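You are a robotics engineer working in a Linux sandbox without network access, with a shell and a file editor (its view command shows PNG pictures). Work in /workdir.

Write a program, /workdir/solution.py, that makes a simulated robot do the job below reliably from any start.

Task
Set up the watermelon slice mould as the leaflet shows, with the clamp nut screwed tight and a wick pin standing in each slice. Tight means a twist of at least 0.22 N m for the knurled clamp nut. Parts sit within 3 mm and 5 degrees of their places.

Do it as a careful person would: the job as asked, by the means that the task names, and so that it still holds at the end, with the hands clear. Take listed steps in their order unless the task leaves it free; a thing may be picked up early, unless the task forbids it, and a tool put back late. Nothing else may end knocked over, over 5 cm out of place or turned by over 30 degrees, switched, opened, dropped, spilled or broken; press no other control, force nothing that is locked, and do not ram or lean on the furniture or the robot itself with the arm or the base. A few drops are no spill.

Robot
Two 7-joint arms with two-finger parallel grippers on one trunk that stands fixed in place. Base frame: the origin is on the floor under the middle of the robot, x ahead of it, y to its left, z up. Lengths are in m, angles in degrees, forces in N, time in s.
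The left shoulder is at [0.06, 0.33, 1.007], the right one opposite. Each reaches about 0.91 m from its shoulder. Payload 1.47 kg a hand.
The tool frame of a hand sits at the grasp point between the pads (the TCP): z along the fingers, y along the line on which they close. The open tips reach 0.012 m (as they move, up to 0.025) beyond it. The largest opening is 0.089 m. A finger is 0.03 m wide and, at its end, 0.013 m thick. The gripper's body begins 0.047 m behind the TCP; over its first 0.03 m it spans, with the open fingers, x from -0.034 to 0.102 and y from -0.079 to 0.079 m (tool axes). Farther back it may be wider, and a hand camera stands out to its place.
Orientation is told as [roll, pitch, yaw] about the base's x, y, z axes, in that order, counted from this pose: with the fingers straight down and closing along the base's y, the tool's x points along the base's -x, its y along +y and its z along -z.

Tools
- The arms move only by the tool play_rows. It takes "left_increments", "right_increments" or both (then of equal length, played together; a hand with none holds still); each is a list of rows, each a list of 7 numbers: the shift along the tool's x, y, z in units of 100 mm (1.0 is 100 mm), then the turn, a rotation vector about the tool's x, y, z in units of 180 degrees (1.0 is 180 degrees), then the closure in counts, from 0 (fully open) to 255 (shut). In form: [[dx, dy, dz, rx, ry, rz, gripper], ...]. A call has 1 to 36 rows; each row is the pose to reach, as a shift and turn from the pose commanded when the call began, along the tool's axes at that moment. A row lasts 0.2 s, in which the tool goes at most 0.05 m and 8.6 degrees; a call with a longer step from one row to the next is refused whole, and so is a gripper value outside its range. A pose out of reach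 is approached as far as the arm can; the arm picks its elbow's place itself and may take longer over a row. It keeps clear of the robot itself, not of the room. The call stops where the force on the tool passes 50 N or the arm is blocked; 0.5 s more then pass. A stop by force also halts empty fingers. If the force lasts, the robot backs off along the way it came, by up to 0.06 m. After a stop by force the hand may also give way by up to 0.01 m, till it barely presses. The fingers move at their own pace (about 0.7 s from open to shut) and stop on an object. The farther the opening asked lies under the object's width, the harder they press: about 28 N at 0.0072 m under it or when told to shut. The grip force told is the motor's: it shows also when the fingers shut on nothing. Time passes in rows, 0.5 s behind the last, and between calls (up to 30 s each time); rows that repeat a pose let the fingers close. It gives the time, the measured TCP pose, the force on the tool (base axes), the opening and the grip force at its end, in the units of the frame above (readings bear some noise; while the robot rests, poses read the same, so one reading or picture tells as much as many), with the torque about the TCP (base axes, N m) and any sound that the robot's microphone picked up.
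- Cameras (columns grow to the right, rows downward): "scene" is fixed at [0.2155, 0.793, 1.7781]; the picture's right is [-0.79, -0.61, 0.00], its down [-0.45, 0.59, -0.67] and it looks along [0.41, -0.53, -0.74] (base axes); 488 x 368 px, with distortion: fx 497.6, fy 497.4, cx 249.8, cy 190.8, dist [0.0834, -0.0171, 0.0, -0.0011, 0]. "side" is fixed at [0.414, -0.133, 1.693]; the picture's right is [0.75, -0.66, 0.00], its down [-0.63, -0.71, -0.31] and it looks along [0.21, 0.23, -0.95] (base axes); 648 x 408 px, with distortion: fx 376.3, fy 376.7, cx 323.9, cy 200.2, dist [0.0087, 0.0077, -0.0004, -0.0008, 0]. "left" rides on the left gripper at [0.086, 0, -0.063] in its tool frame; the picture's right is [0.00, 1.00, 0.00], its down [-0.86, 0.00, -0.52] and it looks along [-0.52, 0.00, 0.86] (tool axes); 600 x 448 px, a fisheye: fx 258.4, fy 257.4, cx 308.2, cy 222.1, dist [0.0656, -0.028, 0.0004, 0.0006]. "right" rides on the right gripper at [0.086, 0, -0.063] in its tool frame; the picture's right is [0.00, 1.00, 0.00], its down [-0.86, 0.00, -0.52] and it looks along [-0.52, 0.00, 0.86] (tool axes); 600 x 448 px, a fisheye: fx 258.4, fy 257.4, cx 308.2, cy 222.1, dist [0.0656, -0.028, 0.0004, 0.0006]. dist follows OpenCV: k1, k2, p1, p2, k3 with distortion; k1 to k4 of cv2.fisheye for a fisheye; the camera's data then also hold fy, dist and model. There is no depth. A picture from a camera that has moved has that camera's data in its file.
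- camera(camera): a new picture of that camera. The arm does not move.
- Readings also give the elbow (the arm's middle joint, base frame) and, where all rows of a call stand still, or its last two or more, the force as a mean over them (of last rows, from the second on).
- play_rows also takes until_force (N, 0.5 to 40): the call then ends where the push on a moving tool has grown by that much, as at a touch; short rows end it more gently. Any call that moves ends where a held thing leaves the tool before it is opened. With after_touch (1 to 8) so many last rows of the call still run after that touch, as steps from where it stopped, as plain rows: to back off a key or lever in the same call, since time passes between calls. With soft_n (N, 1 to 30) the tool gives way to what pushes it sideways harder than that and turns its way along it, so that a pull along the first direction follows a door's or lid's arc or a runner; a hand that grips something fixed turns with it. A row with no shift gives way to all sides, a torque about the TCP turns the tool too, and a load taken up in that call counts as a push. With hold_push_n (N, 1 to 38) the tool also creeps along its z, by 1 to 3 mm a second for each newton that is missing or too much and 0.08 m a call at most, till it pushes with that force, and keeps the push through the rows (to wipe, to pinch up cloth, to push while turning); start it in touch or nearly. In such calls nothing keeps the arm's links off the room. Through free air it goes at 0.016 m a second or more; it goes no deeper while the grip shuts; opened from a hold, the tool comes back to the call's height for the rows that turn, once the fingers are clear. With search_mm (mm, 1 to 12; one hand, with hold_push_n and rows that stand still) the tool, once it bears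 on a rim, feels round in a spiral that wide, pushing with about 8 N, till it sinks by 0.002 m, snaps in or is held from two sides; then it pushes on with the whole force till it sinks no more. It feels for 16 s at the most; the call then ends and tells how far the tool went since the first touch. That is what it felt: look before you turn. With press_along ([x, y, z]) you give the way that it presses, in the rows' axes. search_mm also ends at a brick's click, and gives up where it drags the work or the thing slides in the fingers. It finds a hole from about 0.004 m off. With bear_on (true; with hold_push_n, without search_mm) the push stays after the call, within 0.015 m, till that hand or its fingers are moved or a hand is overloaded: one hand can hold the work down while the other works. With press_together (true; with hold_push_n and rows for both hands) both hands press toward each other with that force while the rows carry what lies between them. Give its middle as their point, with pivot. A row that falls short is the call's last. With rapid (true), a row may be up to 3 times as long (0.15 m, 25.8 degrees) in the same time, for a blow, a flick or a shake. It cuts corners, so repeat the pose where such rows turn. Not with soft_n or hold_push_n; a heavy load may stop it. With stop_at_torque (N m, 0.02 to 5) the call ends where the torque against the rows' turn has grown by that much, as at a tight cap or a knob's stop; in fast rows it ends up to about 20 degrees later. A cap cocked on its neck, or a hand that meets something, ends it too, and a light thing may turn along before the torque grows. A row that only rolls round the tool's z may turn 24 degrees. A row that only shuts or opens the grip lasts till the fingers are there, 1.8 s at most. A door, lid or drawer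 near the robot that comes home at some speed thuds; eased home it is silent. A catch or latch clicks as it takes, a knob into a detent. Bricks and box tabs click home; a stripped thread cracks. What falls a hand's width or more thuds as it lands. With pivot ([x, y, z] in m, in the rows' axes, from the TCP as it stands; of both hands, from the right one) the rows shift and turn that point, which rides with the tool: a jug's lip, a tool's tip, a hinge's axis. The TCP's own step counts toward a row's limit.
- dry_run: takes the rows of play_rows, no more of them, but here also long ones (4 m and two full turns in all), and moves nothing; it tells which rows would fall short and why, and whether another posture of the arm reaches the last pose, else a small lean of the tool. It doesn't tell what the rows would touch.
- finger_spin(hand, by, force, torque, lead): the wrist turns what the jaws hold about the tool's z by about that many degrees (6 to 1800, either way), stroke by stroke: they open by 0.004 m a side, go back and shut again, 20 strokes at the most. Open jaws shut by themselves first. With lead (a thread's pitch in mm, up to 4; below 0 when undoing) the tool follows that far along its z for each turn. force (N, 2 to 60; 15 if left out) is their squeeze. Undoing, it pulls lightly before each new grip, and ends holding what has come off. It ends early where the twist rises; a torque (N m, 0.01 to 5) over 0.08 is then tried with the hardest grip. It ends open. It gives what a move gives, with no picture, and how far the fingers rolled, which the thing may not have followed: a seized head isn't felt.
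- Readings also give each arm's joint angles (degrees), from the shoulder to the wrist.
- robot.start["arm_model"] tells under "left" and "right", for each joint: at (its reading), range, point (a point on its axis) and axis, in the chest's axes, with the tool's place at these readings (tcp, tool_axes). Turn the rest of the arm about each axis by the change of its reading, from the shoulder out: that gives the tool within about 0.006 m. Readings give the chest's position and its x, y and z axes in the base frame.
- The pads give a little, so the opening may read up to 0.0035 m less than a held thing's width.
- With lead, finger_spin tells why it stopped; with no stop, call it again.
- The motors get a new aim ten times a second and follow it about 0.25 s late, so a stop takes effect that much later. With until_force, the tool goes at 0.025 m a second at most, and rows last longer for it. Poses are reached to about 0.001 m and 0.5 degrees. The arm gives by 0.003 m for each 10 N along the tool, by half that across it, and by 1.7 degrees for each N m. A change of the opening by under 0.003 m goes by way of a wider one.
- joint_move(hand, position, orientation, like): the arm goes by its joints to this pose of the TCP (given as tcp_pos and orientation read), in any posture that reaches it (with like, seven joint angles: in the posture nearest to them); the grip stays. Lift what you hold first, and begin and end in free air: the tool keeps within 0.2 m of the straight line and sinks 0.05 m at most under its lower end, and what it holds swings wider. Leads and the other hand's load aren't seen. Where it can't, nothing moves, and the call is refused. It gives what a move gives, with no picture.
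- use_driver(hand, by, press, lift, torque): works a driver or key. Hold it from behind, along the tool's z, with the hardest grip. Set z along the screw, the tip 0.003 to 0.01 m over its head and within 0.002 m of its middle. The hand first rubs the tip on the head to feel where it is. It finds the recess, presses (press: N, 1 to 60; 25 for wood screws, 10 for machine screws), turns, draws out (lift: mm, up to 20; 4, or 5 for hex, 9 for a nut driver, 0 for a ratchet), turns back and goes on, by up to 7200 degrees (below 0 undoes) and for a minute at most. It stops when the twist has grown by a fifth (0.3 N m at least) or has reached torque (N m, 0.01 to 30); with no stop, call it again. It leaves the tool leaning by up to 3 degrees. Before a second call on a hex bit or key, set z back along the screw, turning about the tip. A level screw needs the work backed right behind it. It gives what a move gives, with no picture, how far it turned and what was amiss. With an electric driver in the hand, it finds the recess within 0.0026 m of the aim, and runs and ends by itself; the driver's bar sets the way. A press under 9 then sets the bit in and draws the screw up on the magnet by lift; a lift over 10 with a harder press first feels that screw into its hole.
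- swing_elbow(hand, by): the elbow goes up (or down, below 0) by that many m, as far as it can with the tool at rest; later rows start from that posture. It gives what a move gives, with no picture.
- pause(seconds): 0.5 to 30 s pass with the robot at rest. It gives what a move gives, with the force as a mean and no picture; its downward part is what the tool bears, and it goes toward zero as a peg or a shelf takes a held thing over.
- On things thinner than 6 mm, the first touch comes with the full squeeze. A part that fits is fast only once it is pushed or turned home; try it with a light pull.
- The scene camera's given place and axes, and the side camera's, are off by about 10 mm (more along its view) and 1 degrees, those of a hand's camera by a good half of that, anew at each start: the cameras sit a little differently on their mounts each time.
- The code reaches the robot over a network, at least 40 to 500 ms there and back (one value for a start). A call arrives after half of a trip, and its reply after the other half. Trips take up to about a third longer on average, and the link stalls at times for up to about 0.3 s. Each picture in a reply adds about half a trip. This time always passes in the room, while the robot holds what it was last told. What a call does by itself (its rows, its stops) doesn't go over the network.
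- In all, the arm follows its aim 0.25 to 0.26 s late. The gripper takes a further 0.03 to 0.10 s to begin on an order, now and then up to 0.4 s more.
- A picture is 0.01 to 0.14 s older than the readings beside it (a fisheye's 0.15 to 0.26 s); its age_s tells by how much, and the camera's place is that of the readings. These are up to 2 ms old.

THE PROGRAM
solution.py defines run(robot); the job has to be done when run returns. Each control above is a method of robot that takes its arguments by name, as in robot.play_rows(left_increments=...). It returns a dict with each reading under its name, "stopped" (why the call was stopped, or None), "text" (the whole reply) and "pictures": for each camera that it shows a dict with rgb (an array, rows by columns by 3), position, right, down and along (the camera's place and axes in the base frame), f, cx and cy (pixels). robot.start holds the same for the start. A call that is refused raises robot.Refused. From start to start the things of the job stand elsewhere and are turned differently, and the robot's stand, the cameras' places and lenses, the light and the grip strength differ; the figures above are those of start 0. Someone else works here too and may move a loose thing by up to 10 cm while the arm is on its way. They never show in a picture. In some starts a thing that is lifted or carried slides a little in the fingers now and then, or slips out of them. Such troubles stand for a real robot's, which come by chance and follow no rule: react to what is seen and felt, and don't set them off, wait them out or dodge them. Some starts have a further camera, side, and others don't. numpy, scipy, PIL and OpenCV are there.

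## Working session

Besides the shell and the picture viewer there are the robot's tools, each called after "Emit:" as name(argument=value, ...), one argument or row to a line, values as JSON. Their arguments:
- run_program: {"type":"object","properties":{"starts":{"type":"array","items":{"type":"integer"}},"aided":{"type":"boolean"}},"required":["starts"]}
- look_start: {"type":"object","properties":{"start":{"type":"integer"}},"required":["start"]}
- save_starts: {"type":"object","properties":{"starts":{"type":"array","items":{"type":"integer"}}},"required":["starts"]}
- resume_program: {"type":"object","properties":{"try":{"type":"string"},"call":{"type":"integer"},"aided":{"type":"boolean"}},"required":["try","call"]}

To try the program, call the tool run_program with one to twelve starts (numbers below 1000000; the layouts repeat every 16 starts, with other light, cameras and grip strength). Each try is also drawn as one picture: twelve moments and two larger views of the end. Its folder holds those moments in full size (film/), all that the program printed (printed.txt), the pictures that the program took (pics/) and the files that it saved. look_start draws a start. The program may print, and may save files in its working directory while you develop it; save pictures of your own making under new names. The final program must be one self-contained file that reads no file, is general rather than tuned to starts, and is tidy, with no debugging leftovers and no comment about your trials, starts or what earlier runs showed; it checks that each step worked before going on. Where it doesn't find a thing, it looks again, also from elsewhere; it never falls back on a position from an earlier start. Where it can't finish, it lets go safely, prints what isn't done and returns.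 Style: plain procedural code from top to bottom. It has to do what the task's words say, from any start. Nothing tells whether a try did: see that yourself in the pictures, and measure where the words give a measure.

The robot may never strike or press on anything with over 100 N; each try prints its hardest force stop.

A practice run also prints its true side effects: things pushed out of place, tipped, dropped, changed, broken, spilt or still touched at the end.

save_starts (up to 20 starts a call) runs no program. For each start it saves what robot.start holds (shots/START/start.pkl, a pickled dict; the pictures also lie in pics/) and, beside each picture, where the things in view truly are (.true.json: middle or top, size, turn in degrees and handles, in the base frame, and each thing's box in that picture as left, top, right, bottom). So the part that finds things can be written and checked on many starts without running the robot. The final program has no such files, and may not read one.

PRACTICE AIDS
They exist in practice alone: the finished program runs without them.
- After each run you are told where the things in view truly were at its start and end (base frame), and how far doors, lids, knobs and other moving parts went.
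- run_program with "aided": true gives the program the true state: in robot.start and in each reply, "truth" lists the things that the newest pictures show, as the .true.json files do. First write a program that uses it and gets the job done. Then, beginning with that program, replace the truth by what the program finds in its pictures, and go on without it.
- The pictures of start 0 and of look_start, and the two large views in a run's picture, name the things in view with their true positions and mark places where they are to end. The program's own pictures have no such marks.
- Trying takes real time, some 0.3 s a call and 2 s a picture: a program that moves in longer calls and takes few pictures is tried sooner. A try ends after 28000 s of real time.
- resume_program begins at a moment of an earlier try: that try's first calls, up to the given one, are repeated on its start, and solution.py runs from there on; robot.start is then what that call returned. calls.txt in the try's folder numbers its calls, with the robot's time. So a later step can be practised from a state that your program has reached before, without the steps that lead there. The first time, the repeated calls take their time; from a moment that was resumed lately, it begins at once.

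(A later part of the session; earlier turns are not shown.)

```bash
cd /workdir; cat src/2_camera.py
```

```text
# ---------------------------------------------------------------- the hand cameras

CAMERA_AT = np.array([0.086, 0, -0.063])
CAMERA_AXES = np.array([[0, -0.8556, -0.5176], [1, 0, 0], [0, -0.5176, 0.8556]])
MOUNT = {hand: np.zeros(6) for hand in SIDE}    # shift (m) and turn (rad) of each camera on its hand
BALANCE = {hand: np.ones(3) for hand in SIDE}   # gains that take the colour cast out


def look(hand):
    """A picture, with all that is needed to use it later."""
    picture = ROBOT["link"].camera(camera=hand)["pictures"][hand]
    shot = dict(picture, hand=hand, tool=FRAME[hand], rgb=picture["rgb"].astype(np.float32))
    shot["clear"] = clear_view(shot, NOW[hand + "_grip_width"])
    return shot


def camera_of(shot):
    """Place and axes of the camera."""
    mount = MOUNT[shot["hand"]]
    axes = shot["tool"][:3, :3] @ CAMERA_AXES @ cv2.Rodrigues(mount[3:])[0]
    return apply(shot["tool"], CAMERA_AT + mount[:3]), axes


def lens(shot, angle):
    return np.polyval([*shot["dist"][3::-1], 1], angle * angle)


def project(shot, points):
    eye, axes = camera_of(shot)
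    x, y, z = np.moveaxis((points - eye) @ axes, -1, 0)
    off_axis = np.hypot(x, y) + 1e-12
    angle = np.minimum(np.arctan2(off_axis, z), 1.45)
    scale = angle * lens(shot, angle) / off_axis
    return np.stack([shot["cx"] + shot["f"] * scale * x, shot["cy"] + shot["fy"] * scale * y], -1)


def rays(shot, pixels):
    """Lines of sight, in the camera's axes."""
    x, y = (pixels[..., 0] - shot["cx"]) / shot["f"], (pixels[..., 1] - shot["cy"]) / shot["fy"]
    angle = radius = np.hypot(x, y) + 1e-12
    for _ in range(6):
        angle = radius / lens(shot, angle)
    return np.stack([x / radius * np.sin(angle), y / radius * np.sin(angle), np.cos(angle)], -1)


def meet_level(shot, sight, z):
    eye, axes = camera_of(shot)
    way = sight @ axes.T
    return eye + way * (z - eye[2]) / way[:, 2:]


def sample(image, pixels):
    where = np.resize(pixels, (pixels.size // 512 + 1, 256, 2)).astype(np.float32)
    values = cv2.remap(image, where, None, cv2.INTER_LINEAR).reshape(-1, *image.shape[2:])
    return values[:pixels.size // 2].reshape(pixels.shape[:-1] + image.shape[2:])


def paint(image, pixels, value):
    cv2.fillConvexPoly(image, cv2.convexHull(np.round(pixels * 8).astype(np.int32)), value, shift=3)


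def tip_reach(opening):
    """How far the finger tips stand out beyond the TCP."""
    return np.interp(opening, [0.033, 0.046, 0.067, 0.089], [0.025, 0.0233, 0.0193, 0.012])


def clear_view(shot, opening):
    """1 where the picture shows the room, 0 on the gripper and outside the lens."""
    v, u = np.indices(shot["rgb"].shape[:2])
    clear = (np.hypot(u - shot["cx"], v - shot["cy"]) < 1.12 * shot["f"]).astype(np.float32)
    clear[:2] = clear[-2:] = 0
    pad, tip = opening / 2, tip_reach(opening)
    finger = [box((-0.016, 0.016), (pad - 0.0005, pad + 0.009), (tip - 0.039, tip + 0.001), 0.01),
              box((-0.01, 0.01), (pad, pad + 0.015), (tip - 0.039, tip + 0.001), 0.01),
              box((-0.021, 0.021), (pad - 0.002, pad + 0.024), (tip - 0.05, tip - 0.027), 0.01),
              box((-0.022, 0.022), (pad - 0.004, pad + 0.045), (-0.06, tip - 0.042), 0.01)]
    body = box((-0.03, 0.034), (-0.075, 0.075), (-0.06, -0.046), 0.01)
    for piece in [body] + finger + [points * [1, -1, 1] for points in finger]:
        paint(clear, project(shot, apply(shot["tool"], piece)), 0)
    return clear


def view_pose(hand, target, tilt, spin, distance, aside=0.0):
    """A tool pose whose camera has the target in front of it, leaning out as the reach demands."""
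    toward = bearing(hand, target)
    sight = CAMERA_AXES @ [aside, -0.2, 1]
    pose = tool_at((0, 0, 0), [0, tilt, toward + 180 + spin])
    pose = shifted(pose, target - apply(pose, CAMERA_AT + distance * sight / length(sight)))
    while stretch(hand, pose) > 0.63 and pose[2, 2] < -0.5:
        pose = turned(pose, -4 * level(toward + 90), target)
    return raised(pose, 0.1)


def view(hand, target, *how):
    travel(hand, view_pose(hand, target, *how))
    return look(hand)


# ---------------------------------------------------------------- the pan

RIM_RADIUS, RIM_HEIGHT, PAN_FLOOR = 0.0772, 0.047, 0.015
GLARE = {"rim": 0.0}    # how much larger the bright rim looks than it is
MAT_COLOUR = np.array([0.82, 1.0, 0.92])
CALIBRATION_VIEWS = [(12, -85, 0.17), (12, 0, 0.26, 0.45), (50, 0, 0.2), (8, 0, 0.19, -0.45), (12, 85, 0.18)]


def level_grid(middle, half, step):
    across = np.arange(-round(half / step), round(half / step) + 1) * step
    return middle + grid(across, across, [0.0])[:, :, 0]


def rings(middle, angles, radii):
    return middle + np.array([level(a) for a in angles])[:, None] * np.asarray(radii)[:, None]


def rim_scores(shot, places, step):
    """How well a pale ring of the rim's size, round each place of a level grid, fits the picture."""
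    pixels = project(shot, places)
    pale = cv2.GaussianBlur(np.log(sample(shot["rgb"].min(2), pixels) + 20), (0, 0), 1.2)
    slopes = np.gradient(pale)
    weight = sample(shot["clear"], pixels) / (np.hypot(*slopes) + 0.02)
    around = level_grid(np.zeros(3), RIM_RADIUS + 3 * step, step)
    radius = length(around, axis=2) + 1e-9
    ring = np.exp(-0.5 * ((radius - RIM_RADIUS) / step) ** 2)
    return -sum(cv2.filter2D(slopes[i] * weight, -1, ring * around[..., i] / radius / ring.sum(),
                             borderType=cv2.BORDER_CONSTANT) for i in (0, 1))


def search_rim(shots, middle, half, heights, step):
    """Score and middle of the best rim near a place. Several pictures may disagree a little."""
    best = (-1.0, middle)
    for height in heights:
        places = level_grid(middle + height * UP, half + RIM_RADIUS, step)
        scores = [rim_scores(shot, places, step) for shot in shots]
        score = np.mean([ndimage.maximum_filter(s, 3 * len(shots) - 2) for s in scores], 0)
        if score.max() > best[0]:
            best = score.max(), places.reshape(-1, 3)[score.argmax()]
    return best


def slot_heading(shot, middle, near):
    """The heading of the pan, within 30 degrees of near, from the six slots in its wall."""
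    angles = near + np.arange(0, 360, 0.5)
    pixels = project(shot, rings(middle, angles, np.linspace(0.071, 0.073, 4)))
    pale = np.log(sample(shot["rgb"].min(2), pixels).mean(1) + 20)
    seen = ndimage.gaussian_filter1d(sample(shot["clear"], pixels).min(1), 8, mode="wrap") > 0.97
    dip = ndimage.gaussian_filter1d(pale, 10, mode="wrap") - ndimage.gaussian_filter1d(pale, 2, mode="wrap")
    return angles[np.clip(dip * seen, 0, 0.15).reshape(6, -1).sum(0).argmax()] - 30


def rim_edge(shot, middle, reach):
    """Lines of sight to the outer edge of the rim."""
    pixels = project(shot, rings(middle, range(0, 360, 3), RIM_RADIUS + np.arange(-reach, reach, 0.0001)))
    colours = sample(shot["rgb"], pixels)
    fall = -ndimage.gaussian_filter1d(colours.min(2), 5, axis=1, order=1, mode="nearest")
    line, at = np.arange(len(fall)), fall.argmax(1)
    inner = colours[line, np.maximum(at - 12, 0)]
    good = (at > 4) & (at < fall.shape[1] - 5) & (fall[line, at] > 0.9) & (inner.min(1) > 0.72 * inner.max(1))
    good &= sample(shot["clear"], pixels).min(1) > 0.99
    return rays(shot, pixels[line, at][good])


def rim_slots(shot, middle, yaw, reach):
    """Lines of sight to the middles of the wall slots, and their angles in the pan."""
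    across = np.arange(-reach - 0.006, reach + 0.006, 0.0001)[:, None, None]
    found, angles = [], []
    for angle in range(30, 360, 60):
        strip = rings(middle, [yaw + angle], np.linspace(0.0712, 0.0724, 4)) + across * level(yaw + angle + 90)
        pixels = project(shot, strip)
        pale = sample(shot["rgb"].min(2), pixels).mean(1)
        slope = ndimage.gaussian_filter1d(pale, 4, order=1, mode="nearest")
        pair = np.minimum(-slope[:-46], slope[46:])
        at = pair.argmax() + 23
        if pair.max() < 0.5 or sample(shot["clear"], pixels).min() < 0.99 or not 45 < at < len(pale) - 45:
            continue
        dark = pale[at - 15:at + 15].min()
        sides = [np.flatnonzero(run <= dark + 0.6 * (np.median(run[-12:]) - dark))
                 for run in (pale[at:at + 45], pale[at:at - 45:-1])]
        if all(len(side) for side in sides) and 25 < sides[0][-1] + sides[1][-1] < 68:
            found.append(pixels[at + (sides[0][-1] - sides[1][-1]) // 2].mean(0))
            angles.append(angle)
    return rays(shot, np.reshape(found, (-1, 2))), np.array(angles)


def rim_marks(shot, middle, yaw, reach):
    return (rim_edge(shot, middle, reach), *rim_slots(shot, middle, yaw, reach))


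def rim_misfit(shot, marks, middle, yaw):
    edge, slots = (meet_level(shot, sight, middle[2]) - middle for sight in marks[:2])
    angles = np.radians(yaw + marks[2])
    return np.r_[(length(edge, axis=1) - RIM_RADIUS - GLARE["rim"]) / 0.0006,
                 (slots[:, 1] * np.cos(angles) - slots[:, 0] * np.sin(angles)) / 0.0004]


def calibrate(shots, rough):
    """Work out where the pan is and how the cameras sit, from pictures of its rim."""
    def misfit(x):
        MOUNT.update(left=x[:6], right=x[6:12])
        GLARE["rim"] = x[16]
        parts = [rim_misfit(shot, found, x[12:15], math.degrees(x[15])) for shot, found in zip(shots, marks)]
        return np.concatenate(parts + [x[:12] / 0.011, [x[16] / 0.0002]])

    middles = [search_rim([shot], rough, 0.03, np.arange(-0.03, 0.031, 0.005), 0.0015)[1] for shot in shots]
    yaw = np.median([slot_heading(shot, middle, 0) for shot, middle in zip(shots, middles)])
    marks = [rim_marks(shot, middle, yaw, 0.004) for shot, middle in zip(shots, middles)]
    x = np.r_[np.zeros(12), np.median(middles, 0), math.radians(yaw), 0]
    for _ in range(3):
        x = least_squares(misfit, x, loss="soft_l1", x_scale=1e-3).x
        errors = misfit(x)
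        marks = [rim_marks(shot, x[12:15], math.degrees(x[15]), 0.002) for shot in shots]
    FRAME["pan"] = pose_at(x[12:15] - RIM_HEIGHT * UP, [0, 0, math.degrees(x[15])])
    for hand in SIDE:
        mat = apply(FRAME["pan"], box((0.11, 0.19), (-0.25, 0.25), (0, 0), 0.01))
        colours = np.vstack([sample(shot["rgb"], project(shot, mat))[sample(shot["clear"], project(shot, mat)) > 0.99]
                             for shot in shots if shot["hand"] == hand])
        BALANCE[hand] = MAT_COLOUR / np.median(colours / (colours[:, 1:2] + 1e-6), 0)
    return (np.abs(errors) < 0.7).sum() > 70 * len(shots)


def track_pan(shot):
    """Follow the pan, which lies loose on the board. Tells whether it was seen."""
    middle, yaw = apply(FRAME["pan"], RIM_HEIGHT * UP), heading(FRAME["pan"][:, 0])
    for search in (0, 0.12):
        if search:
            score, middle = search_rim([shot], middle, search, [0], 0.0015)
            yaw = slot_heading(shot, middle, yaw)
            if score < 0.4:
                break
        x = np.zeros(3)
        for reach in (0.004, 0.002):
            marks = rim_marks(shot, middle + [x[0], x[1], 0], yaw + x[2], reach)
            fit = least_squares(lambda x: np.r_[rim_misfit(shot, marks, middle + [x[0], x[1], 0], yaw + x[2]),
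                                                x / [0.002, 0.002, 0.6]],
                                x, loss="cauchy", f_scale=0.7, x_scale=[1e-3, 1e-3, 1])
            x = fit.x
        if (np.abs(fit.fun) < 0.8).sum() > 30:
            FRAME["pan"] = pose_at(middle + [x[0], x[1], -RIM_HEIGHT], [0, 0, yaw + x[2]])
            return True
    return False
```

```bash
cd /workdir; cat src/3_things.py
```

```text
# ---------------------------------------------------------------- the things of the job

# Convex pieces. The first piece of a part is the one that shows its colour best.
SHAPES = {
    "core": [cylinder(0.017, 0, 0.032)],
    "divider": [box((-0.03, 0.03), (-0.001, 0.001), (0, 0.032)), box((-0.012, 0.012), (-0.001, 0.001), (0.032, 0.048))],
    "nut": [cylinder(0.016, 0.02, 0.038), cylinder(0.019, 0, 0.003), cylinder(0.008, 0.003, 0.02)],
    "pin": [cylinder(0.006, 0.045, 0.06)],
    "board": [box((-0.02, 0.06), (0.107, 0.323), (0, 0.018)), box((-0.065, 0.025), (-0.29, -0.14), (0, 0.014))],
}
DESK = -0.009
ROUND_THE_BOARD = [
    box((-0.5, 0.6), (-0.8, 0.8), (DESK, DESK)),
    box((-0.105, 0.205), (-0.35, 0.35), (DESK, 0)),
    box((-0.6, 0.6), (-0.8, -0.57), (0, 0.6)),      # the wall beside the desk
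    *[box((0.23 + 0.012 * k, 0.5), (-0.4, 0.4), (0, 0.012 + 0.021 * k)) for k in range(12)],    # the leaflet
]
PAN_PIECES = [
    cylinder(0.075, 0, PAN_FLOOR), cylinder(0.006, 0, 0.058),
    *[rings(RIM_HEIGHT * UP, [a, a + 15], [0.0703, 0.0778]).reshape(-1, 3) for a in range(0, 360, 15)],
]
STORES = {
    "divider": [pose_at((0.02, 0.125 + 0.036 * k, 0)) for k in range(6)],
    "pin": [pose_at((x, y, 0)) for y in (-0.16, -0.215, -0.27) for x in (0.01, -0.05)],
}
SEATS = {
    "core": [pose_at(PAN_FLOOR * UP, [0, 0, 30])],
    "divider": [pose_at(0.0425 * level(a) + PAN_FLOOR * UP, [0, 0, a]) for a in (270, 330, 30, 90, 210, 150)],
    "nut": [pose_at(0.054 * UP)],
    "pin": [pose_at(0.048 * level(a) + 0.005 * UP) for a in (60, 120, 0, 180, 300, 240)],
}
PARTS = []      # each has its kind, the frame that it is on, and its pose in that frame


def pose_of(part):
    return FRAME[part["on"]] @ part["pose"]


def note_pose(part, frame, pose):
    part.update(on=frame, pose=inverse(FRAME[frame]) @ pose)


def middle_of(kind, pose):
    return apply(pose, SHAPES[kind][0].mean(0))


def pieces_of(kind, pose):
    return [apply(pose, piece) for piece in SHAPES[kind]]


def surroundings(part):
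    """The convex pieces of everything that lies on the desk, but for this part."""
    pieces = [apply(FRAME["board"], piece) for piece in ROUND_THE_BOARD]
    pieces += [apply(FRAME["pan"], piece) for piece in PAN_PIECES]
    if part["kind"] != "board":
        pieces += pieces_of("board", FRAME["board"])
    for other in PARTS:
        if other is not part and other["on"] in ("pan", "board", "room"):
            pieces += pieces_of(other["kind"], pose_of(other))
    return pieces


def map_cell(points):
    return (points[..., :2] - [0.1, -0.9]) / 0.0015


def height_map(part):
    heights = np.zeros((1200, 800), np.float32)
    for piece in sorted(surroundings(part), key=lambda piece: piece[:, 2].max()):
        paint(heights, map_cell(piece), float(piece[:, 2].max()))
    return heights


def ground(heights, points):
    cell = np.clip(np.round(map_cell(points)).astype(int), 0, [799, 1199])
    return heights[cell[..., 1], cell[..., 0]]


def in_sight(shot, points, heights):
    way = camera_of(shot)[0] - points
    way /= length(way, axis=-1, keepdims=True)
    seen = sample(shot["clear"], project(shot, points)) > 0.99
    for distance in np.r_[0.002:0.04:0.002, 0.04:0.1:0.003]:
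        probe = points + distance * way
        seen &= probe[..., 2] > ground(heights, probe)
    return seen


# ---------------------------------------------------------------- seeing parts

STANDING = np.array([0.006, 0.006, 0.0001, 0.2, 0.2, 6])    # how far a pose may be off: shifts, then turns
ANYHOW = np.array([0.01, 0.01, 0.01, 20, 20, 20])


def belonging(shot, kind):
    """For each pixel, from 0 to 1, how clearly it has the colour of this kind of thing."""
    if kind not in shot:
        r, g, b = np.moveaxis(np.log(cv2.GaussianBlur(shot["rgb"], (0, 0), 0.7) * BALANCE[shot["hand"]] + 8), 2, 0)
        red, yellow = r - g, g - b
        dark = np.percentile(g[shot["clear"] > 0], 70) - g
        margins = {"core": [(red - yellow - 0.22) / 0.25],
                   "divider": [(yellow - red - 0.52) / 0.35, (0.04 - red) / 0.15],
                   "pin": [(yellow - 0.6) / 0.35, (red + 0.04) / 0.15],
                   "nut": [(dark - 0.45) / 0.25, (0.15 - abs(red)) / 0.08, (0.17 - abs(yellow)) / 0.08],
                   "board": [(red - 0.05) / 0.2, (yellow - 0.15) / 0.15, (0.7 - yellow) / 0.2]}[kind]
        shot[kind] = np.clip(0.5 + np.min(margins, 0), 0, 1).astype(np.float32)
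    return shot[kind]


def contour(shot, piece):
    """Points all round the outline of a convex piece, as the camera sees it."""
    eye, axes = camera_of(shot)
    local = (piece - eye) @ axes
    order = cv2.convexHull(np.float32(1000 * local[:, :2] / np.maximum(local[:, 2:], 0.01)), returnPoints=False)[:, 0]
    corners = piece[np.r_[order, order[0]]]
    along = np.r_[0, np.cumsum(length(np.diff(project(shot, corners), axis=0), axis=1))]
    marks = np.linspace(0, along[-1], max(8, round(along[-1] / 1.5)), endpoint=False)
    return np.stack([np.interp(marks, along, corners[:, i]) for i in range(3)], -1)


def silhouette(shot, pieces):
    mask = np.zeros(shot["clear"].shape, np.float32)
    for piece in pieces:
        paint(mask, project(shot, contour(shot, piece)), 1)
    return mask


def look_alikes(shot, part):
    """Where the picture shows other known parts of the same kind."""
    others = [other for other in PARTS if other["kind"] == part["kind"] and other is not part and other["on"]]
    mask = silhouette(shot, [piece for other in others for piece in pieces_of(other["kind"], pose_of(other))])
    return cv2.dilate(mask, np.ones((3, 3)))


def outline_edges(shot, kind, pose, heights, others, reach):
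    """Visible points of a part's outline, their outward directions, and how far out the picture has the edge."""
    pieces = pieces_of(kind, pose)
    loops = [contour(shot, piece) for piece in pieces]
    along = np.vstack([np.roll(project(shot, loop), -1, 0) - np.roll(project(shot, loop), 1, 0) for loop in loops])
    outward = along[:, ::-1] * [1, -1] / (length(along, axis=1, keepdims=True) + 1e-9)
    points = np.vstack(loops)
    outside = project(shot, points) + 2.5 * outward
    usable = (sample(silhouette(shot, pieces) + others, outside) < 0.5) & (sample(shot["clear"], outside) > 0.99)
    usable &= in_sight(shot, points, heights)
    points, outward = points[usable], outward[usable]
    offsets = np.arange(-reach - 2, reach + 2.1, 0.2)
    pixels = project(shot, points)[:, None] + offsets[:, None] * outward[:, None]
    ends = -5 * ndimage.gaussian_filter1d(sample(belonging(shot, kind), pixels), 4, 1, 1, mode="nearest")
    ends *= ndimage.minimum_filter1d(sample(shot["clear"], pixels), 15, 1) * (np.abs(offsets) <= reach + 0.5)
    rough = offsets[(ends * (1 - 0.5 * np.abs(offsets) / (reach + 2))).argmax(1)]
    sharpness = length(ndimage.gaussian_filter1d(sample(shot["rgb"], pixels), 3, 1, 1, mode="nearest"), axis=2)
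    edge = offsets[(sharpness * np.exp(-0.5 * ((offsets - rough[:, None]) / 1.3) ** 2)).argmax(1)]
    return points, outward, np.where(ends.max(1) > 0.1, edge, np.nan)


def matches(shots, part, pose):
    """For each picture: the visible points of the outline, and the share of them that it bears out."""
    heights = height_map(part)
    edges = [outline_edges(shot, part["kind"], pose, heights, look_alikes(shot, part), 3)[2] for shot in shots]
    return np.array([(len(edge), (np.abs(edge) < 1.3).sum() / max(1, len(edge))) for edge in edges])


def fit(shots, part, pose, spread, reaches=(10, 5, 3, 2), about=None):
    """The pose near this one whose outline fits the pictures best. The spread is in the axes of about."""
    def changed(x):
        return about @ pose_at(x[:3] * spread[:3], x[3:] * spread[3:]) @ inverse(about) @ pose

    def misfit(x):
        now = changed(x)
        errors = np.concatenate([((project(shot, apply(now, points)) - pixels) * outward).sum(1)
                                 for shot, points, outward, pixels in edges]) / tolerance
        return np.r_[np.sign(errors) * np.sqrt(np.log1p(errors ** 2)) * 0.5, x]

    about = pose if about is None else about
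    heights, others, x = height_map(part), [look_alikes(shot, part) for shot in shots], np.zeros(6)
    for reach in reaches:
        edges, tolerance = [], 0.3 * reach
        for shot, mask in zip(shots, others):
            points, outward, edge = outline_edges(shot, part["kind"], changed(x), heights, mask, reach)
            points, outward, edge = (values[np.isfinite(edge)] for values in (points, outward, edge))
            edges.append((shot, apply(inverse(changed(x)), points), outward,
                          project(shot, points) + edge[:, None] * outward))
        x = least_squares(misfit, x, max_nfev=6).x
    return changed(x)


def fit_core_face(shots, pose):
    """The pose of the core from the grooves and the bore in its top face."""
    face = level_grid(0.032 * UP, 0.018, 0.0006).reshape(-1, 3)
    face = face[length(face[:, :2], axis=1) < 0.018]
    spokes = face @ np.array([level(a) for a in range(0, 360, 30)]).T
    groove = ((spokes[:, ::2] > 0.0123) & (np.abs(np.roll(spokes, 3, 1)[:, ::2]) < 0.0021)).any(1)
    solid = ~groove & (spokes[:, 1::2].max(1) > 0.0066) & (length(face[:, :2], axis=1) < 0.0165)
    redness = [cv2.GaussianBlur(shot["rgb"][..., 0] - shot["rgb"][..., 1], (0, 0), 0.7) for shot in shots]

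    def misfit(x):
        points = apply(pose @ pose_at([x[0] / 1000, x[1] / 1000, 0], [0, 0, x[2]]), face)
        seen = [sample(image, project(shot, points)) for shot, image in zip(shots, redness)]
        return np.concatenate([(s - s.mean()) / (s.std() + 1) - (solid - solid.mean()) / solid.std() for s in seen])

    x = min(([0, 0, yaw] for yaw in range(-30, 30, 3)), key=lambda x: length(misfit(x)))
    x = minimize(lambda x: length(misfit(x)), x, method="Nelder-Mead",
                 options={"initial_simplex": x + np.diag([1, 1, 3, 0])[:, :3], "xatol": 0.03}).x
    return pose @ pose_at([x[0] / 1000, x[1] / 1000, 0], [0, 0, x[2]])


def evidence(shots, part, points):
    """For each point: the pictures that show the part's colour there, less twice those that show none."""
    heights = height_map(part)
    coloured, known = [], []
    for shot in shots:
        pixels, others = project(shot, points), look_alikes(shot, part)
        image = cv2.dilate(belonging(shot, part["kind"]), np.ones((3, 3))) * shot["clear"]
        known.append(sample(cv2.dilate(others, np.ones((3, 3))), pixels) > 0.5)
        coloured.append((sample(image, pixels) > 0.5) & ~known[-1])
    likely = (np.sum(coloured, 0) >= min(2, len(shots))) & (points[..., 2] > ground(heights, points) - 0.001)
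    score = np.full(likely.shape, -2.0)
    score[likely] = sum(np.where(yes[likely], 1, -2.0 * ~unsure[likely]) * in_sight(shot, points[likely], heights)
                        for shot, yes, unsure in zip(shots, coloured, known))
    return score


def sightings(shots, part):
    """Places on the desk where the pictures agree on the part's colour, the clearest first."""
    points = apply(FRAME["board"], grid(np.arange(-0.14, 0.24, 0.004), np.arange(-0.56, 0.44, 0.004),
                                        np.arange(DESK + 0.001, 0.075, 0.0045)))
    score = evidence(shots, part, points)
    labels, count = ndimage.label(score >= 2, np.ones((3, 3, 3)))
    blobs = sorted(range(1, count + 1), key=lambda i: -((score[labels == i] - 1) ** 2).sum())
    return [np.average(points[labels == i], 0, (score[labels == i] - 1) ** 2) for i in blobs[:4]]


def fit_quality(shots, part, pose):
    """From 0 to 1: how well a pose explains both the edges and the colour in the pictures."""
    counts, shares = matches(shots, part, pose).T
    inside = near = 1e-9
    for shot in shots:
        mask = cv2.dilate(silhouette(shot, pieces_of(part["kind"], pose)), np.ones((3, 3)))
        colour = (belonging(shot, part["kind"]) > 0.7) * shot["clear"] * (1 - look_alikes(shot, part))
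        inside += (colour * mask).sum()
        near += (colour * cv2.dilate(mask, np.ones((21, 21)))).sum()
    return counts @ shares / (counts.sum() + 20) * inside / near


def search_pose(shots, part, place):
    """The pose of a part that stands, leans or lies about this place, and its quality."""
    kind, across = part["kind"], np.arange(-0.05, 0.0501, 0.002)
    cloud = place + grid(across, across, across)
    score = evidence(shots, part, cloud)
    body = np.vstack([piece.mean(0) + (piece - piece.mean(0)) * share
                      for piece in SHAPES[kind] for share in (0.3, 0.6, 0.9)]) - SHAPES[kind][0].mean(0)
    spots = np.argwhere(score >= max(2, 0.6 * score.max()))
    spots = spots[::len(spots) // 250 + 1]
    guesses = []
    for tilt in range(0, 181 if len(spots) else 0, 15):
        for yaw in np.linspace(0, 360, max(1, round(20 * math.sin(math.radians(tilt)))), endpoint=False):
            for spin in range(0, 180, 15) if kind == "divider" else [0]:
                pose = pose_at(angles=[0, tilt, yaw]) @ pose_at(angles=[0, 0, spin])
                cells = np.clip(spots[:, None] + np.round(apply(pose, body) / 0.002).astype(int), 0, len(across) - 1)
                worth = score[tuple(cells.T)].mean(0)
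                spot = cloud[tuple(spots[worth.argmax()])]
                guesses.append((worth.max(), shifted(pose, spot - middle_of(kind, pose))))
    tried, best = [], (None, 0.0)
    for _, pose in sorted(guesses, key=lambda guess: -guess[0]):
        if len(tried) < 10 and all(length((pose - other)[:3, :3]) > 0.55 for other in tried):
            tried.append(pose)
            pose = fit(shots, part, pose, ANYHOW, (8, 5, 3), pose_at(middle_of(kind, pose)))
            best = max(best, (pose, fit_quality(shots, part, pose)), key=lambda found: found[1])
    return best
```

```bash
cd /workdir; cat dev/p1.py; cat dev/j1.py; cat dev/t1.py; cat dev/o2.py; cat dev/up.py
```

```text
# ---- planner
def box(x,y,z,step):
    g=np.stack(np.meshgrid(*[np.linspace(a,b,max(2,round((b-a)/step)+1)) for a,b in (x,y,z)],indexing='ij'),-1)
    keep=np.ones(g.shape[:3],bool); keep[1:-1,1:-1,1:-1]=False
    return g[keep]
def hand_points(w):
    half=np.vstack([box((-.015,.015),(0,.013),(-.012,.025),.005),
        box((-.018,.018),(0,.02),(-.025,-.013),.009),box((-.02,.02),(0,.038),(-.047,-.025),.012)])+[0,w/2,0]
    return np.vstack([half,half*[1,-1,1],box((-.036,.06),(-.079,.079),(-.077,-.047),.02),box((.06,.115),(-.03,.03),(-.1,-.047),.02),
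        box((-.07,.05),(-.05,.05),(-.25,-.09),.04)])
def flat(yaw): return np.array([math.cos(math.radians(yaw)),math.sin(math.radians(yaw)),0])
BOARD={}
def onboard(x,y,z=0): return BOARD['at']+x*flat(BOARD['yaw'])+y*flat(BOARD['yaw']+90)+z*UP
def polar(r,angle,z=0): return PAN['at']+r*flat(PAN['yaw']+angle)+z*UP
def fixtures():
    W=[(polar(.0745,a),polar(.0745,a+20),.004,.047) for a in range(0,360,20)]
    W+=[(polar(0,0),polar(0,0),.007,.058)]
    W+=[(onboard(x,.117),onboard(x,.313),.013,.018) for x in (-.01,.01,.03,.05)]
    W+=[(onboard(x,-.28),onboard(x,-.15),.013,.014) for x in (-.055,-.032,-.008,.015)]
    W+=[(onboard(.238+.012*k,-.4),onboard(.238+.012*k,.4),.008,.01+.021*k) for k in range(12)]
    return [(a,b,r,PAN['at'][2]+z) for a,b,r,z in W]
def clearance(P,walls,floor):
    a=np.array([w[0][:2] for w in walls]); d=np.array([w[1][:2] for w in walls])-a
    r=np.array([w[2] for w in walls]); top=np.array([w[3] for w in walls])
    v=P[:,None,:2]-a; t=np.clip((v*d).sum(-1)/((d*d).sum(-1)+1e-12),0,1)
    gap=np.linalg.norm(v-t[...,None]*d,axis=-1)-r
    return min(np.maximum(gap,P[:,None,2]-top).min(),P[:,2].min()-floor)
def nearby(walls,p,far=0.2):
    return [w for w in walls if clearance(np.array([[p[0],p[1],-9]]),[w[:3]+(9,)],-99)<far]
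def reachable(h,p,a,limit=0.642):
    return 0.33<stretch(h,p,a)<limit and 30<(a[2]-azimuth(h,p))%360<330
def best_yaw(h,point,yaws,tilt,grip,width,walls,floor,rise):
    P=hand_points(width); best=(9e9,None,None)
    for yaw in yaws:
        a=np.array([0,tilt,yaw],float); R=rot(a); p=point-R@grip
        if not (reachable(h,p,a) and reachable(h,p+rise*UP,a)): continue
        c=clearance(p+P@R.T,walls,floor)
        if c<0.0005: continue
        cost=max(0,0.008-c)*2000+abs((yaw-azimuth(h,p))%360-180)/30+max(0,stretch(h,p+rise*UP,a)-0.615)*200
        if cost<best[0]: best=(cost,yaw,c)
    return best
def plan(src,src_yaws,dst,dst_yaws,depth,w_in,w_out,walls,floor,rise,hands=('left','right'),shifts=(0,-.006,.006)):
    best=None; ws=nearby(walls,src); wd=nearby(walls,dst)
    for h in hands:
        for tilt in (10,17,3,24,31,38,45,52):
            for gx in shifts:
                base=abs(tilt-10)/5+abs(gx)*300
                if best and base>best['cost']: continue
                grip=np.array([gx,0,depth])
                c1,y1,k1=best_yaw(h,src,src_yaws,tilt,grip,w_in,ws,floor,rise[0])
                if y1 is None: continue
                c2,y2,k2=best_yaw(h,dst,dst_yaws,tilt,grip,w_out,wd,PAN['at'][2],rise[1])
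                if y2 is None: continue
                if not best or base+c1+c2<best['cost']: best=dict(cost=base+c1+c2,hand=h,tilt=tilt,grip=grip,pick=y1,place=y2,clear=(round(k1,4),round(k2,4)))
    return best
PAN={}
def divider_walls(foot,yaw):
    d=flat(yaw); return [(foot-.03*d,foot+.03*d,.001,foot[2]+.032),(foot-.012*d,foot+.012*d,.001,foot[2]+.048)]
def post(foot,r,height): return [(foot,foot,r,foot[2]+height)]
# ---- job (aided)
def look(h,tag=''): return make_shot(h,snap(h,tag),NOW)
def other(h): return 'left' if h=='right' else 'right'
def rest_pose(h): return np.array([0.5,0.36*SIDE[h],0.98]),np.array([0,0,180.])
def safe_z(): return PAN['at'][2]+0.14
def travel(h,p,a,width=None,settle=2,tag='travel'):
    o=other(h)
    if np.linalg.norm(AIM[o][0]-rest_pose(o)[0])>0.02: go(o,*rest_pose(o),settle=0)
    return go(h,p,a,width,settle,tag)
def go(h,p,a,width=None,settle=2,tag='go'):
    q,b=AIM[h]; z=safe_z(); way=[]
    if q[2]<z-0.003: way.append((q+(z-q[2])*UP,None))
    if h in ADRIFT:
        if way: move(h,*way); way=[]
        jmove(h,*AIM[h])
    if p[2]<z-0.003: way.append((p+(z-p[2])*UP,a))
    elif way and width is not None: move(h,*way); way=[]
    return move(h,*way,(p,a),width=width,settle=settle,tag=tag)
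def view_pose(h,target,tilt,spin,dist,up=0.2,lean=0,aside=0):
    az=azimuth(h,target)
    for lean in range(lean,60,4):
        R=Rot.from_rotvec(-math.radians(lean)*flat(az+90)).as_matrix()@rot([0,tilt,az+180+spin])
        d=CAMERA_AXES[:,2]-up*CAMERA_AXES[:,1]+aside*CAMERA_AXES[:,0]
        p=target-R@(CAMERA_AT+dist*d/np.linalg.norm(d)); a=Rot.from_matrix(R@R0).as_euler('xyz',degrees=True)
        if stretch(h,p,a)<0.63: break
    return p,a
def find_rim(s,centre,half,depth,step):
    return max((ring_search(s,centre+dz*UP,half,step) for dz in np.arange(-depth,depth+1e-6,depth/5)),key=lambda m:m[0])
def bundle(views,x):
    def misfit(x):
        MOUNT.update(left=x[:6],right=x[6:12])
        return np.concatenate([e for s in views for e in rim_misfit(s,s['marks'],x[12:15],math.degrees(x[15]),x[16])]+[x[:12]/np.tile([.01]*3+[.012]*3,2),[x[16]/0.0002]])
    x=least_squares(misfit,x,loss='soft_l1',x_scale=1e-3).x; misfit(x); return x
def calibrate(centre):
    views=[]
    for h in('right','left'):
        for tilt,spin,dist,lean,aside in((12,-85,.17,0,0),(12,0,.26,0,.45),(50,0,.2,0,0),(8,0,.19,0,-.45),(12,85,.17,12,0)):
            travel(h,*view_pose(h,centre,tilt,spin,dist,lean=lean,aside=aside)); show(h,'cal'); s=look(h,'cal')
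            score,c=find_rim(s,centre,0.03,0.025,0.0015); yaw=slot_phase(s,c); s['marks']=rim_marks(s,c,yaw,0.003); s['yaw']=yaw; print('   ',round(score,2),c,yaw,len(s['marks'][0]),s['marks'][2])
            views.append(s)
    x=np.r_[np.zeros(12),centre,math.radians(np.median([s['yaw'] for s in views])),0]
    for k in range(3):
        x=bundle(views,x)
        for s in views: s['marks']=rim_marks(s,x[12:15],math.degrees(x[15]),0.002)
    print('calibration',x*1000)
    PAN.update(at=x[12:15]-RIM_Z*UP,yaw=math.degrees(x[15]),grow=x[16]); BOARD.update(at=np.array([round(x[12]*200)/200,round(x[13]*200)/200,PAN['at'][2]]),yaw=0.)
def track_pan(s):
    c=PAN['at']+RIM_Z*UP; x=np.array([c[0],c[1],math.radians(PAN['yaw'])]); x0=x.copy()
    for reach in(0.004,0.002):
        marks=rim_marks(s,np.array([x[0],x[1],c[2]]),math.degrees(x[2]),reach)
        f=lambda x:np.concatenate([*rim_misfit(s,marks,np.array([x[0],x[1],c[2]]),math.degrees(x[2]),PAN['grow']),(x-x0)/[.002,.002,.01]])
        x=least_squares(f,x,loss='cauchy',f_scale=0.7,x_scale=1e-3).x
    print('    pan',x*1000,len(marks[0]),marks[2],[t['centre'] for t in truth('pan')])
    if len(marks[0])>25: PAN.update(at=np.array([x[0],x[1],PAN['at'][2]]),yaw=math.degrees(x[2]))
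def tpose(name,p):
    t=near(name,p); return np.array([*t['centre'][:2],t['foot_top_z'][0]]),t['yaw'],t['tilt']
def transfer(name,foot,yaw,step,height,dst,dst_yaw,g,depth,w_in,w_out,walls,hover,sink,shifts,exact,carry):
    for attempt in range(3):
        pl=plan(foot+g*UP,np.arange(0,360,step)+yaw,dst()+g*UP,np.arange(0,360,step)+dst_yaw+PAN['yaw'],depth,w_in,w_out,walls,foot[2],(0.07,carry-dst()[2]),shifts=shifts); print(name,pl)
        if not pl: print('!! NO PLAN'); return 'none'
        h=pl['hand']; a=np.array([0,pl['tilt'],pl['pick']]); p=foot+g*UP-rot(a)@pl['grip']
        travel(h,p+0.06*UP,a,width=w_in); s=look(h,name+' pre')
        if exact:
            t=near(name,foot)
            if np.linalg.norm(np.array(t['centre'])[:2]-foot[:2])>0.003: print('!! OFF',t,foot); foot=np.array([*t['centre'][:2],foot[2]]); continue
            break
        f2,yaw,tilt=tpose(name,foot); d=np.linalg.norm(f2-foot); foot=f2
        if d<0.002: break
        print('!! moved',d)
    move(h,(p+0.008*UP,a),step=0.025); move(h,(p,a),step=0.003,settle=1); show(h,'at')
    move(h,width=0.0); show(h,'shut'); tshow(name,h)
    q,c=measured(h); rel=rot(c).T@(foot-q)
    rel[1]*=0.4 if name=='pin' else 0
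    r=move(h,(p+(carry-foot[2])*UP,a),settle=1,step=0.03); show(h,'lift'); s=look(h,name+' lift'); tshow(name,h)
    t0=near(name,AIM[h][0]); q,c=measured(h); in0=rot(c).T@(np.array(t0['centre'])-q)
    b=np.array([0,pl['tilt'],pl['place']]); t=dst()-rot(b)@rel
    if not r['stopped']: r=move(h,(t+(carry-dst()[2])*UP,b),(t+(hover+0.008)*UP,b),settle=2); show(h,'hover')
    s=look(h,name+' hover'); tshow(name,h); track_pan(s)
    t1=near(name,AIM[h][0]); q,c=measured(h); in1=rot(c).T@(np.array(t1['centre'])-q)
    want=rel+rot(b).T@(height/2*UP)
    if NOW[h+'_grip_width']<0.0012 or r['stopped'] or np.linalg.norm(in1-want)>(0.0035 if name=='pin' else 0.0022):
        print('!! TROUBLE',name,(in0-want)*1000,(in1-want)*1000,t1,r['stopped']); snap('scene')
        if NOW[h+'_grip_width']<0.0012 or r['stopped']:
            pause(1); move(h,width=0.0887); travel(h,*view_pose(h,(foot+dst())/2,25,0,.3)); look(h,'drop'); snap('scene')
            T=[t for t in truth(name) if t['tilt']>8] or truth(name); t1=min(T,key=lambda t:np.linalg.norm(np.array(t['centre'])-(foot+dst())/2)); print('!! DROPPED',t1); c=np.array(t1['centre'])
            for tilt,spin,lean in((0,-90,0),(0,0,0),(55,0,0),(0,90,0)): travel(h,*view_pose(h,c,tilt,spin,.2,lean=lean)); look(h,'drop')
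            return 'dropped'
        o=other(h); p0=AIM[h]; move(h,(p0[0]+0.03*UP,None),settle=2); look(h,name+' slid'); tshow(name,h); move(h,p0,settle=2)
        rel=rel+in1-want
    for dx,dy in((0,0),(0.002,0),(-0.002,0),(0,0.002),(0,-0.002),(0.004,0),(-0.004,0)):
        t=dst()-rot(b)@rel+dx*flat(b[2])+dy*flat(b[2]+90)
        move(h,(t+(hover+0.004)*UP,b),step=0.003)
        move(h,(t+(sink-0.002)*UP,b),step=0.0025,until_force=3); show(h,'down'); tshow(name,h)
        left=measured(h)[0][2]-t[2]-sink
        if left<0.0025: break
        print('!! blocked',left); look(h,name+' blocked'); move(h,(AIM[h][0]+0.005*UP,b))
    else: print('!! GIVE UP',name); return None
    move(h,width=w_out); move(h,(AIM[h][0]+[0,0,0.055],None),settle=1,step=0.025); s=look(h,name+' left'); tshow(name,h); track_pan(s)
    return h
def roll(h,by,sink=0,width=None,step=22,**kw):
    p,a=AIM[h]; R=rot(a); n=math.ceil(abs(by)/step); rows=[]
    if width is not None: GRIP[h]=counts(width); rows.append([0,0,0,0,0,0,GRIP[h]])
    rows+=[[0,0,float(sink*10*k/n),0,0,float(by/180*k/n),GRIP[h]] for k in range(1,n+1)]
    r=note(S['robot'].play_rows(**{h+'_increments':rows},**kw),'roll')
    if r['stopped']:
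        q,b=measured(h); k=np.clip((a[2]-b[2])/by,0,1); print('    roll stop',r['stopped'],k*by); by*=k; sink*=k
    AIM[h]=(p+sink*R[:,2],unwrap(h,p,Rot.from_matrix(R@Rot.from_rotvec([0,0,math.radians(by)]).as_matrix()@R0).as_euler('xyz',degrees=True)))
    return r,by
def screw():
    h='left'; p=polar(0,0,.054+.038+.011); az=azimuth(h,p)
    def leaning(p,spin):
        for lean in np.arange(0,20,0.25):
            a=Rot.from_matrix(Rot.from_rotvec(-math.radians(lean)*flat(az+90)).as_matrix()@rot([0,0,az+180+spin])@R0).as_euler('xyz',degrees=True)
            if stretch(h,p,a)<0.646: return p,a
    travel(h,*leaning(p+0.04*UP,105),width=0.044,settle=0); move(h,leaning(p+0.012*UP,105),step=0.02); move(h,leaning(p,105),step=0.004,settle=1); show(h,'over nut')
    total=0
    for i in range(14):
        r,by=roll(h,210,0.00125*210/360,0.0,stop_at_torque=0.12); total+=by; show(h,'turned %d'%total); print('   ',NOW['left_joint angles'],near('nut',p)['centre'],near('nut',p)['yaw'],near('pan',p)['yaw'])
        roll(h,-by-1e-3,0,0.042)
        if r['stopped']: break
    move(h,width=0.0); pause(0.6); show(h,'gripped'); q,b=AIM[h]
    move(h,(q-0.004*UP,b),settle=3); show(h,'pressed')
    for i in range(14):
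        roll(h,1.0 if i<6 else 2.0); pause(0.5); show(h,'twist'); print('   ',near('nut',p)['yaw'],near('pan',p)['yaw'])
        if abs(NOW[h+'_moment'][2])>0.36: break
    move(h,(q,None),width=0.044); move(h,leaning(p+0.05*UP,105)); jmove(h,AIM[h][0],[0,15,az+180]); track_pan(look(h,'nut tight'))
def run(robot):
    init(robot)
    try: job()
    finally: dump()
def job():
    for h in('left','right'):
        p,a=AIM[h]; q=np.array([max(p[0],0.44),SIDE[h]*np.clip(SIDE[h]*p[1],0.26,0.36),1.02])
        AIM[h]=(p,np.zeros(3)); d=rot(a).T@(q-p); n=math.ceil(np.linalg.norm(d)/0.04)+1
        note(S['robot'].play_rows(**{h+'_increments':[[*[float(x) for x in d*10*k/n],0,0,0,0] for k in range(1,n+1)]}),'in'); AIM[h]=measured(h)
    jmove('right',*rest_pose('right')); h='left'
    jmove(h,[0.58,0.12,0.98],[0,32,165]); move(h,settle=2); s=look(h,'survey')
    score,c=find_rim(s,np.array([0.7,0.05,0.79]),0.25,0.075,0.003); print('survey',score,c)
    PAN.update(at=c-RIM_Z*UP,yaw=0.); calibrate(c); snap('scene')
    rack=lambda i:onboard(.02,.125+.036*i); spots=[(x,y) for y in(-.16,-.215,-.27) for x in(.01,-.05)]; spots[1],spots[2]=spots[2],spots[1]; spots=[spots[i] for i in(0,2,1,3,4,5)]
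    W=lambda L,g: sum([g(p) for p in L],[])
    wp=lambda i:W([onboard(*p) for p in spots[i:]],lambda p:post(p,.007,.06)); wr=lambda i:W([rack(k) for k in range(i,6)],lambda p:divider_walls(p,PAN['yaw']))
    core,yaw,tilt=tpose('core',PAN['at']); nut=tpose('nut',PAN['at'])[0]; z0=PAN['at'][2]
    if tilt>20:
        h='left'; t=near('core',core); print('lying',t); c=np.array(t['centre'])
        for spin in(-90,0,90): travel(h,*view_pose(h,c,-10,spin,.16)); look(h,'lying'); print(near('core',c))
        t=near('core',core); c=np.array(t['centre']); print(t)
        travel(h,*view_pose(h,c,-10,-130,.16)); look(h,'lying'); travel(h,*view_pose(h,c,-10,130,.16)); look(h,'lying')
        return
    if transfer('core',core,yaw+30,60,.032,lambda:polar(0,0,.015),0,.023,.015,.054,.044,fixtures()+wp(0)+wr(0)+post(nut,.019,.038),.043,0,(0,-.006,.006),False,z0+.075) not in SIDE: return
    done=lambda ths:post(polar(0,0,.015),.017,.032)+W(ths,lambda th:divider_walls(polar(.0425,th,.015),th+PAN['yaw']))
    order=(270,330,30,90,210,150)
    for i,th in enumerate(order):
        if not transfer('divider',rack(i),0,180,.048,lambda:polar(.0425,th,.015),th,.036,.015,.018,.009,fixtures()+wp(0)+wr(i+1)+post(nut,.019,.038)+done(order[:i]),.032,0,(0,),True,z0+.075): return
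    snap('scene'); nut=tpose('nut',PAN['at'])[0]
    if not transfer('nut',nut,0,15,.038,lambda:polar(0,0,.054),0,.030,.017,.05,.042,fixtures()+wp(0)+done(order),.005,0,(0,-.006,.006),False,z0+.075): return
    if near('nut',PAN['at'])['centre'][2]>0.80: screw()
    holes=[60,120,0,180,300,240]
    for i,th in enumerate(holes):
        walls=fixtures()+wp(i+1)+done(order)+post(polar(0,0,.047),.016,.038)+W(holes[:i],lambda t:post(polar(.048,t,.001),.007,.06))
        if not transfer('pin',onboard(*spots[i]),0,15,.06,lambda:polar(.048,th,.006),0,.055,.019,.028,.0155,walls,.009,0,(0,-.004,-.008,.004,.008),True,z0+.072): return
    for h in SIDE: go(h,*rest_pose(h))
    print('DONE')
import time
exec(open('dev/m1.py').read()); exec(open('dev/p1.py').read())
LAY={0:((0.685,0.08),(0.609,0.356),(0.842,-0.103)),1:((0.635,0.03),(0.64,0.418),(0.539,-0.13)),2:((0.685,-0.02),(0.673,0.364),(0.853,0.194)),3:((0.635,0.08),(0.551,0.327),(0.808,0.281)),4:((0.635,0.08),(0.722,0.264),(0.836,0.206)),5:((0.635,0.03),(0.798,0.27),(0.561,0.151)),6:((0.635,0.03),(0.799,0.214),(0.733,0.254)),7:((0.635,0.08),(0.582,0.354),(0.731,-0.192)),8:((0.635,0.08),(0.721,0.256),(0.777,-0.167)),9:((0.635,0.08),(0.556,0.34),(0.70,-0.223)),10:((0.635,-0.07),(0.753,-0.024),(0.54,-0.319)),11:((0.735,0.08),(0.677,0.305),(0.859,0.178)),12:((0.635,0.08),(0.778,-0.062),(0.535,-0.186)),13:((0.635,0.13),(0.578,0.256),(0.784,-0.084)),14:((0.635,0.13),(0.725,0.426),(0.695,-0.138)),15:((0.685,0.13),(0.807,-0.064),(0.686,-0.192))}
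def f(p): return None if p is None else '%s t%d gx%d %d>%d %s c%.0f'%(p['hand'][0],p['tilt'],p['grip'][0]*1000,p['pick'],p['place'],[int(c*1000) for c in p['clear']],p['cost'])
for k in (0,1,3,4,10,11,12,14,15):
    pan,core,nut=LAY[k]; PAN.update(at=np.array([*pan,0.739]),yaw=0.); t0=time.time()
    core=np.array([*core,0.739]); nut=np.array([*nut,0.739])
    rack=[onboard(.02,.125+.036*i) for i in range(6)]; pins=[onboard(x,y) for y in(-.16,-.215,-.27) for x in(.01,-.05)]
    W=lambda L,g: sum([g(p) for p in L],[])
    F=fixtures(); wp=W(pins,lambda p:post(p,.007,.06)); wr=W(rack,lambda p:divider_walls(p,0))
    print(k,'core',f(plan(core+.023*UP,range(10,370,60),polar(0,0,.038),range(0,360,60),.015,.052,.044,F+wp+wr+post(nut,.019,.038),.739,(.08,.06))))
    done=post(polar(0,0,.015),.017,.032); out=[]
    for i,th in enumerate((330,30,90,270,150,210)):
        out.append(f(plan(rack[i]+.034*UP,(0,180),polar(.0425,th,.049),(th,th+180),.015,.02,.01,F+wp+W(rack[i+1:],lambda p:divider_walls(p,0))+post(nut,.019,.038)+done,.739,(.07,.055),shifts=(0,))))
        done+=divider_walls(polar(.0425,th,.015),th)
    print('   div',out)
    print('   nut',f(plan(nut+.029*UP,range(0,360,15),polar(0,0,.083),range(0,360,15),.016,.05,.042,F+wp+done,.739,(.08,.03))),'vertical',round(stretch('left',polar(0,0,.102),[0,0,180]),4))
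    done+=post(polar(0,0,.047),.016,.038); out=[]
    for i,th in enumerate((60,120,0,180,300,240)):
        out.append(f(plan(pins[i]+.054*UP,range(0,360,15),polar(.048,th,.057),range(0,360,15),.019,.028,.017,F+W(pins[i+1:],lambda p:post(p,.007,.06))+done,.739,(.08,.075))))
        done+=post(polar(.048,th,.001),.007,.06)
    print('   pin',out,round(time.time()-t0,1))
import glob,pickle,time,sys
for f in sorted(glob.glob('src/[0-9]_*.py')): exec(open(f).read())
np.set_printoptions(precision=4,suppress=True,linewidth=200)
def shots(path):
    L=pickle.load(open(path,'rb')); last={}; out=[]
    for n,(tag,r) in enumerate(L):
        last.update(r)
        if tag.startswith('snap'):
            for c,p in r['pictures'].items():
                if c in SIDE:
                    s=dict(p,hand=c,tool=tool_at(last[c+'_tcp_pos'],last[c+'_orientation']),rgb=p['rgb'].astype(np.float32),tag=tag,truth=last.get('truth'),n=n,w=last[c+'_grip_width'],
                           tools={h:tool_at(last[h+'_tcp_pos'],last[h+'_orientation']) for h in SIDE},time=last['time'])
                    out.append(s)
    return out
def ready(V):
    for s in V: s['clear']=clear_view(s,s['w'])
    return V
def save(name,L,cols):
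    H=max(i.shape[0] for i in L);W=max(i.shape[1] for i in L)
    L=[cv2.copyMakeBorder(np.clip(i if i.ndim==3 else np.dstack([i]*3),0,255).astype(np.uint8),0,H-i.shape[0]+2,0,W-i.shape[1]+2,0) for i in L]
    while len(L)%cols: L.append(L[0]*0)
    cv2.imwrite(name,np.vstack([np.hstack(L[i:i+cols]) for i in range(0,len(L),cols)])[...,::-1])
def crop(s,c,half,z=3,img=None):
    u,v=project(s,np.array(c)).round().astype(int); im=s['rgb'] if img is None else img
    M=np.float32([[z,0,-(u-half)*z],[0,z,-(v-half)*z]])
    return np.clip(cv2.warpAffine(im,M,(2*half*z,2*half*z),flags=cv2.INTER_CUBIC),0,255).astype(np.uint8),lambda uv:(uv-[u-half,v-half])*z
def dots(im,uv,col,r=1):
    for u,v in np.reshape(uv,(-1,2)): cv2.circle(im,(int(round(u*16)),int(round(v*16))),int(r*16),col,-1,cv2.LINE_AA,4)
def truths(s,name): return [t for t in s['truth'] if name in t['name']]
def reset():
    for h in SIDE: MOUNT[h]=np.zeros(6); BALANCE[h]=np.ones(3)
    GLARE['rim']=0.
def tpose(t): return pose_at([*t['centre'][:2],t['foot_top_z'][0]],[0,0,t['yaw']])
def setup(k):
    C=pickle.load(open('v/cal.pkl','rb'))[k]; MOUNT.update(C[0]); BALANCE.update(C[1]); GLARE.update(C[2])
    FRAME.update(pan=C[3],board=C[3],room=np.eye(4)); PARTS[:]=[dict(kind=kd,on='board',pose=p) for kd in STORES for p in STORES[kd]]
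def overlay(s,part,pose,half=50,z=4):
    im,f=crop(s,middle_of(part['kind'],pose),half,z); P,N,e=outline_edges(s,part['kind'],pose,height_map(part),look_alikes(s,part),3)
    uv=project(s,P); ok=np.isfinite(e); dots(im,f(uv[ok]),(255,255,0),1); dots(im,f(uv[~ok]),(0,0,255),1); dots(im,f(uv[ok]+N[ok]*e[ok,None]),(255,0,255),1); return im
import sys,cv2,numpy as np
# usage: up.py out scale [x0,y0,x1,y1|-] cols files...
out,sc,box,cols=sys.argv[1],float(sys.argv[2]),sys.argv[3],int(sys.argv[4])
L=[]
for f in sys.argv[5:]:
    im=cv2.imread(f)
    if box!='-':
        x0,y0,x1,y1=map(int,box.split(',')); im=im[y0:y1,x0:x1]
    im=cv2.resize(im,None,fx=sc,fy=sc,interpolation=cv2.INTER_CUBIC)
    cv2.putText(im,f.split('/')[-1][:-4],(3,14),0,0.5,(0,255,255),1)
    L.append(im)
H=max(i.shape[0] for i in L);W=max(i.shape[1] for i in L)
L=[cv2.copyMakeBorder(i,0,H-i.shape[0],0,W-i.shape[1],0) for i in L]
while len(L)%cols: L.append(L[0]*0)
cv2.imwrite(out,np.vstack([np.hstack(L[i:i+cols]) for i in range(0,len(L),cols)]))
```

```bash
cd /workdir; cat /tmp/a.py; ls runs; ls runs/015_start208 | head; python3 -c "
import json
d=json.load(open('start0/pics/000_scene.true.json')) if __import__('os').path.exists('start0/pics/000_scene.true.json') else None
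print(d)
"; ls shots | head -30; ls shots/0 shots/0/pics
```

```text
exec(open('dev/o2.py').read())
L=[]
for k in range(200,212):
    setup(k); V=ready(shots(f'runs/015_start{k}/log.pkl')[:13]); t0=time.time()
    B=dict(kind='board'); b=fit(V[:11],B,FRAME['board'],STANDING); print(k,'board',((b-FRAME['pan'])[:3,3]*1000).round(2),round(heading(b[:,0]),2),matches(V[:11],B,b)[:,1].round(1),round(time.time()-t0,1))
    for kind in('core','nut'):
        t0=time.time(); part=dict(kind=kind,on=None); T=truths(V[0],kind)[0]; S=sightings(V[:11],part); t1=time.time()
        pose,q=search_pose(V[:11],part,S[0]) if S else (None,0)
        print('   ',kind,len(S),((S[0]-T['centre'])*1000).round() if S else None,'q %.2f'%q,((pose[:3,3]-tpose(T)[:3,3])*1000).round(1),round(lean(pose)),round(t1-t0,1),round(time.time()-t1,1))
    if k in(200,204,208):
        L.append(overlay(V[2],B,b,150,2)); L.append(overlay(V[0],B,b,150,2))
save('v/a.png',L,3)
002_start2
003_start0
005_start3
006_start3
007_start3
008_start0
009_start0
010_start0
011_start0
012_start0
013_start0
014_start16
014_start17
014_start27
015_start200
015_start201
015_start202
015_start203
015_start204
015_start205
015_start206
015_start207
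015_start208
015_start209
015_start210
015_start211
016_start208
017_start208
calls.txt
film
film.png
log.pkl
pics
printed.txt
solution.py
None
0
1
10
100
1002
101
102
103
104
105
106
107
108
109
11
110
12
13
14
15
16
17
18
19
2
27
3
34
4
43
shots/0:
pics
start.pkl

shots/0/pics:
000_left.json
000_left.png
000_left.true.json
000_right.json
000_right.png
000_right.true.json
000_scene.json
000_scene.png
000_scene.true.json
000_side.json
000_side.png
000_side.true.json
```

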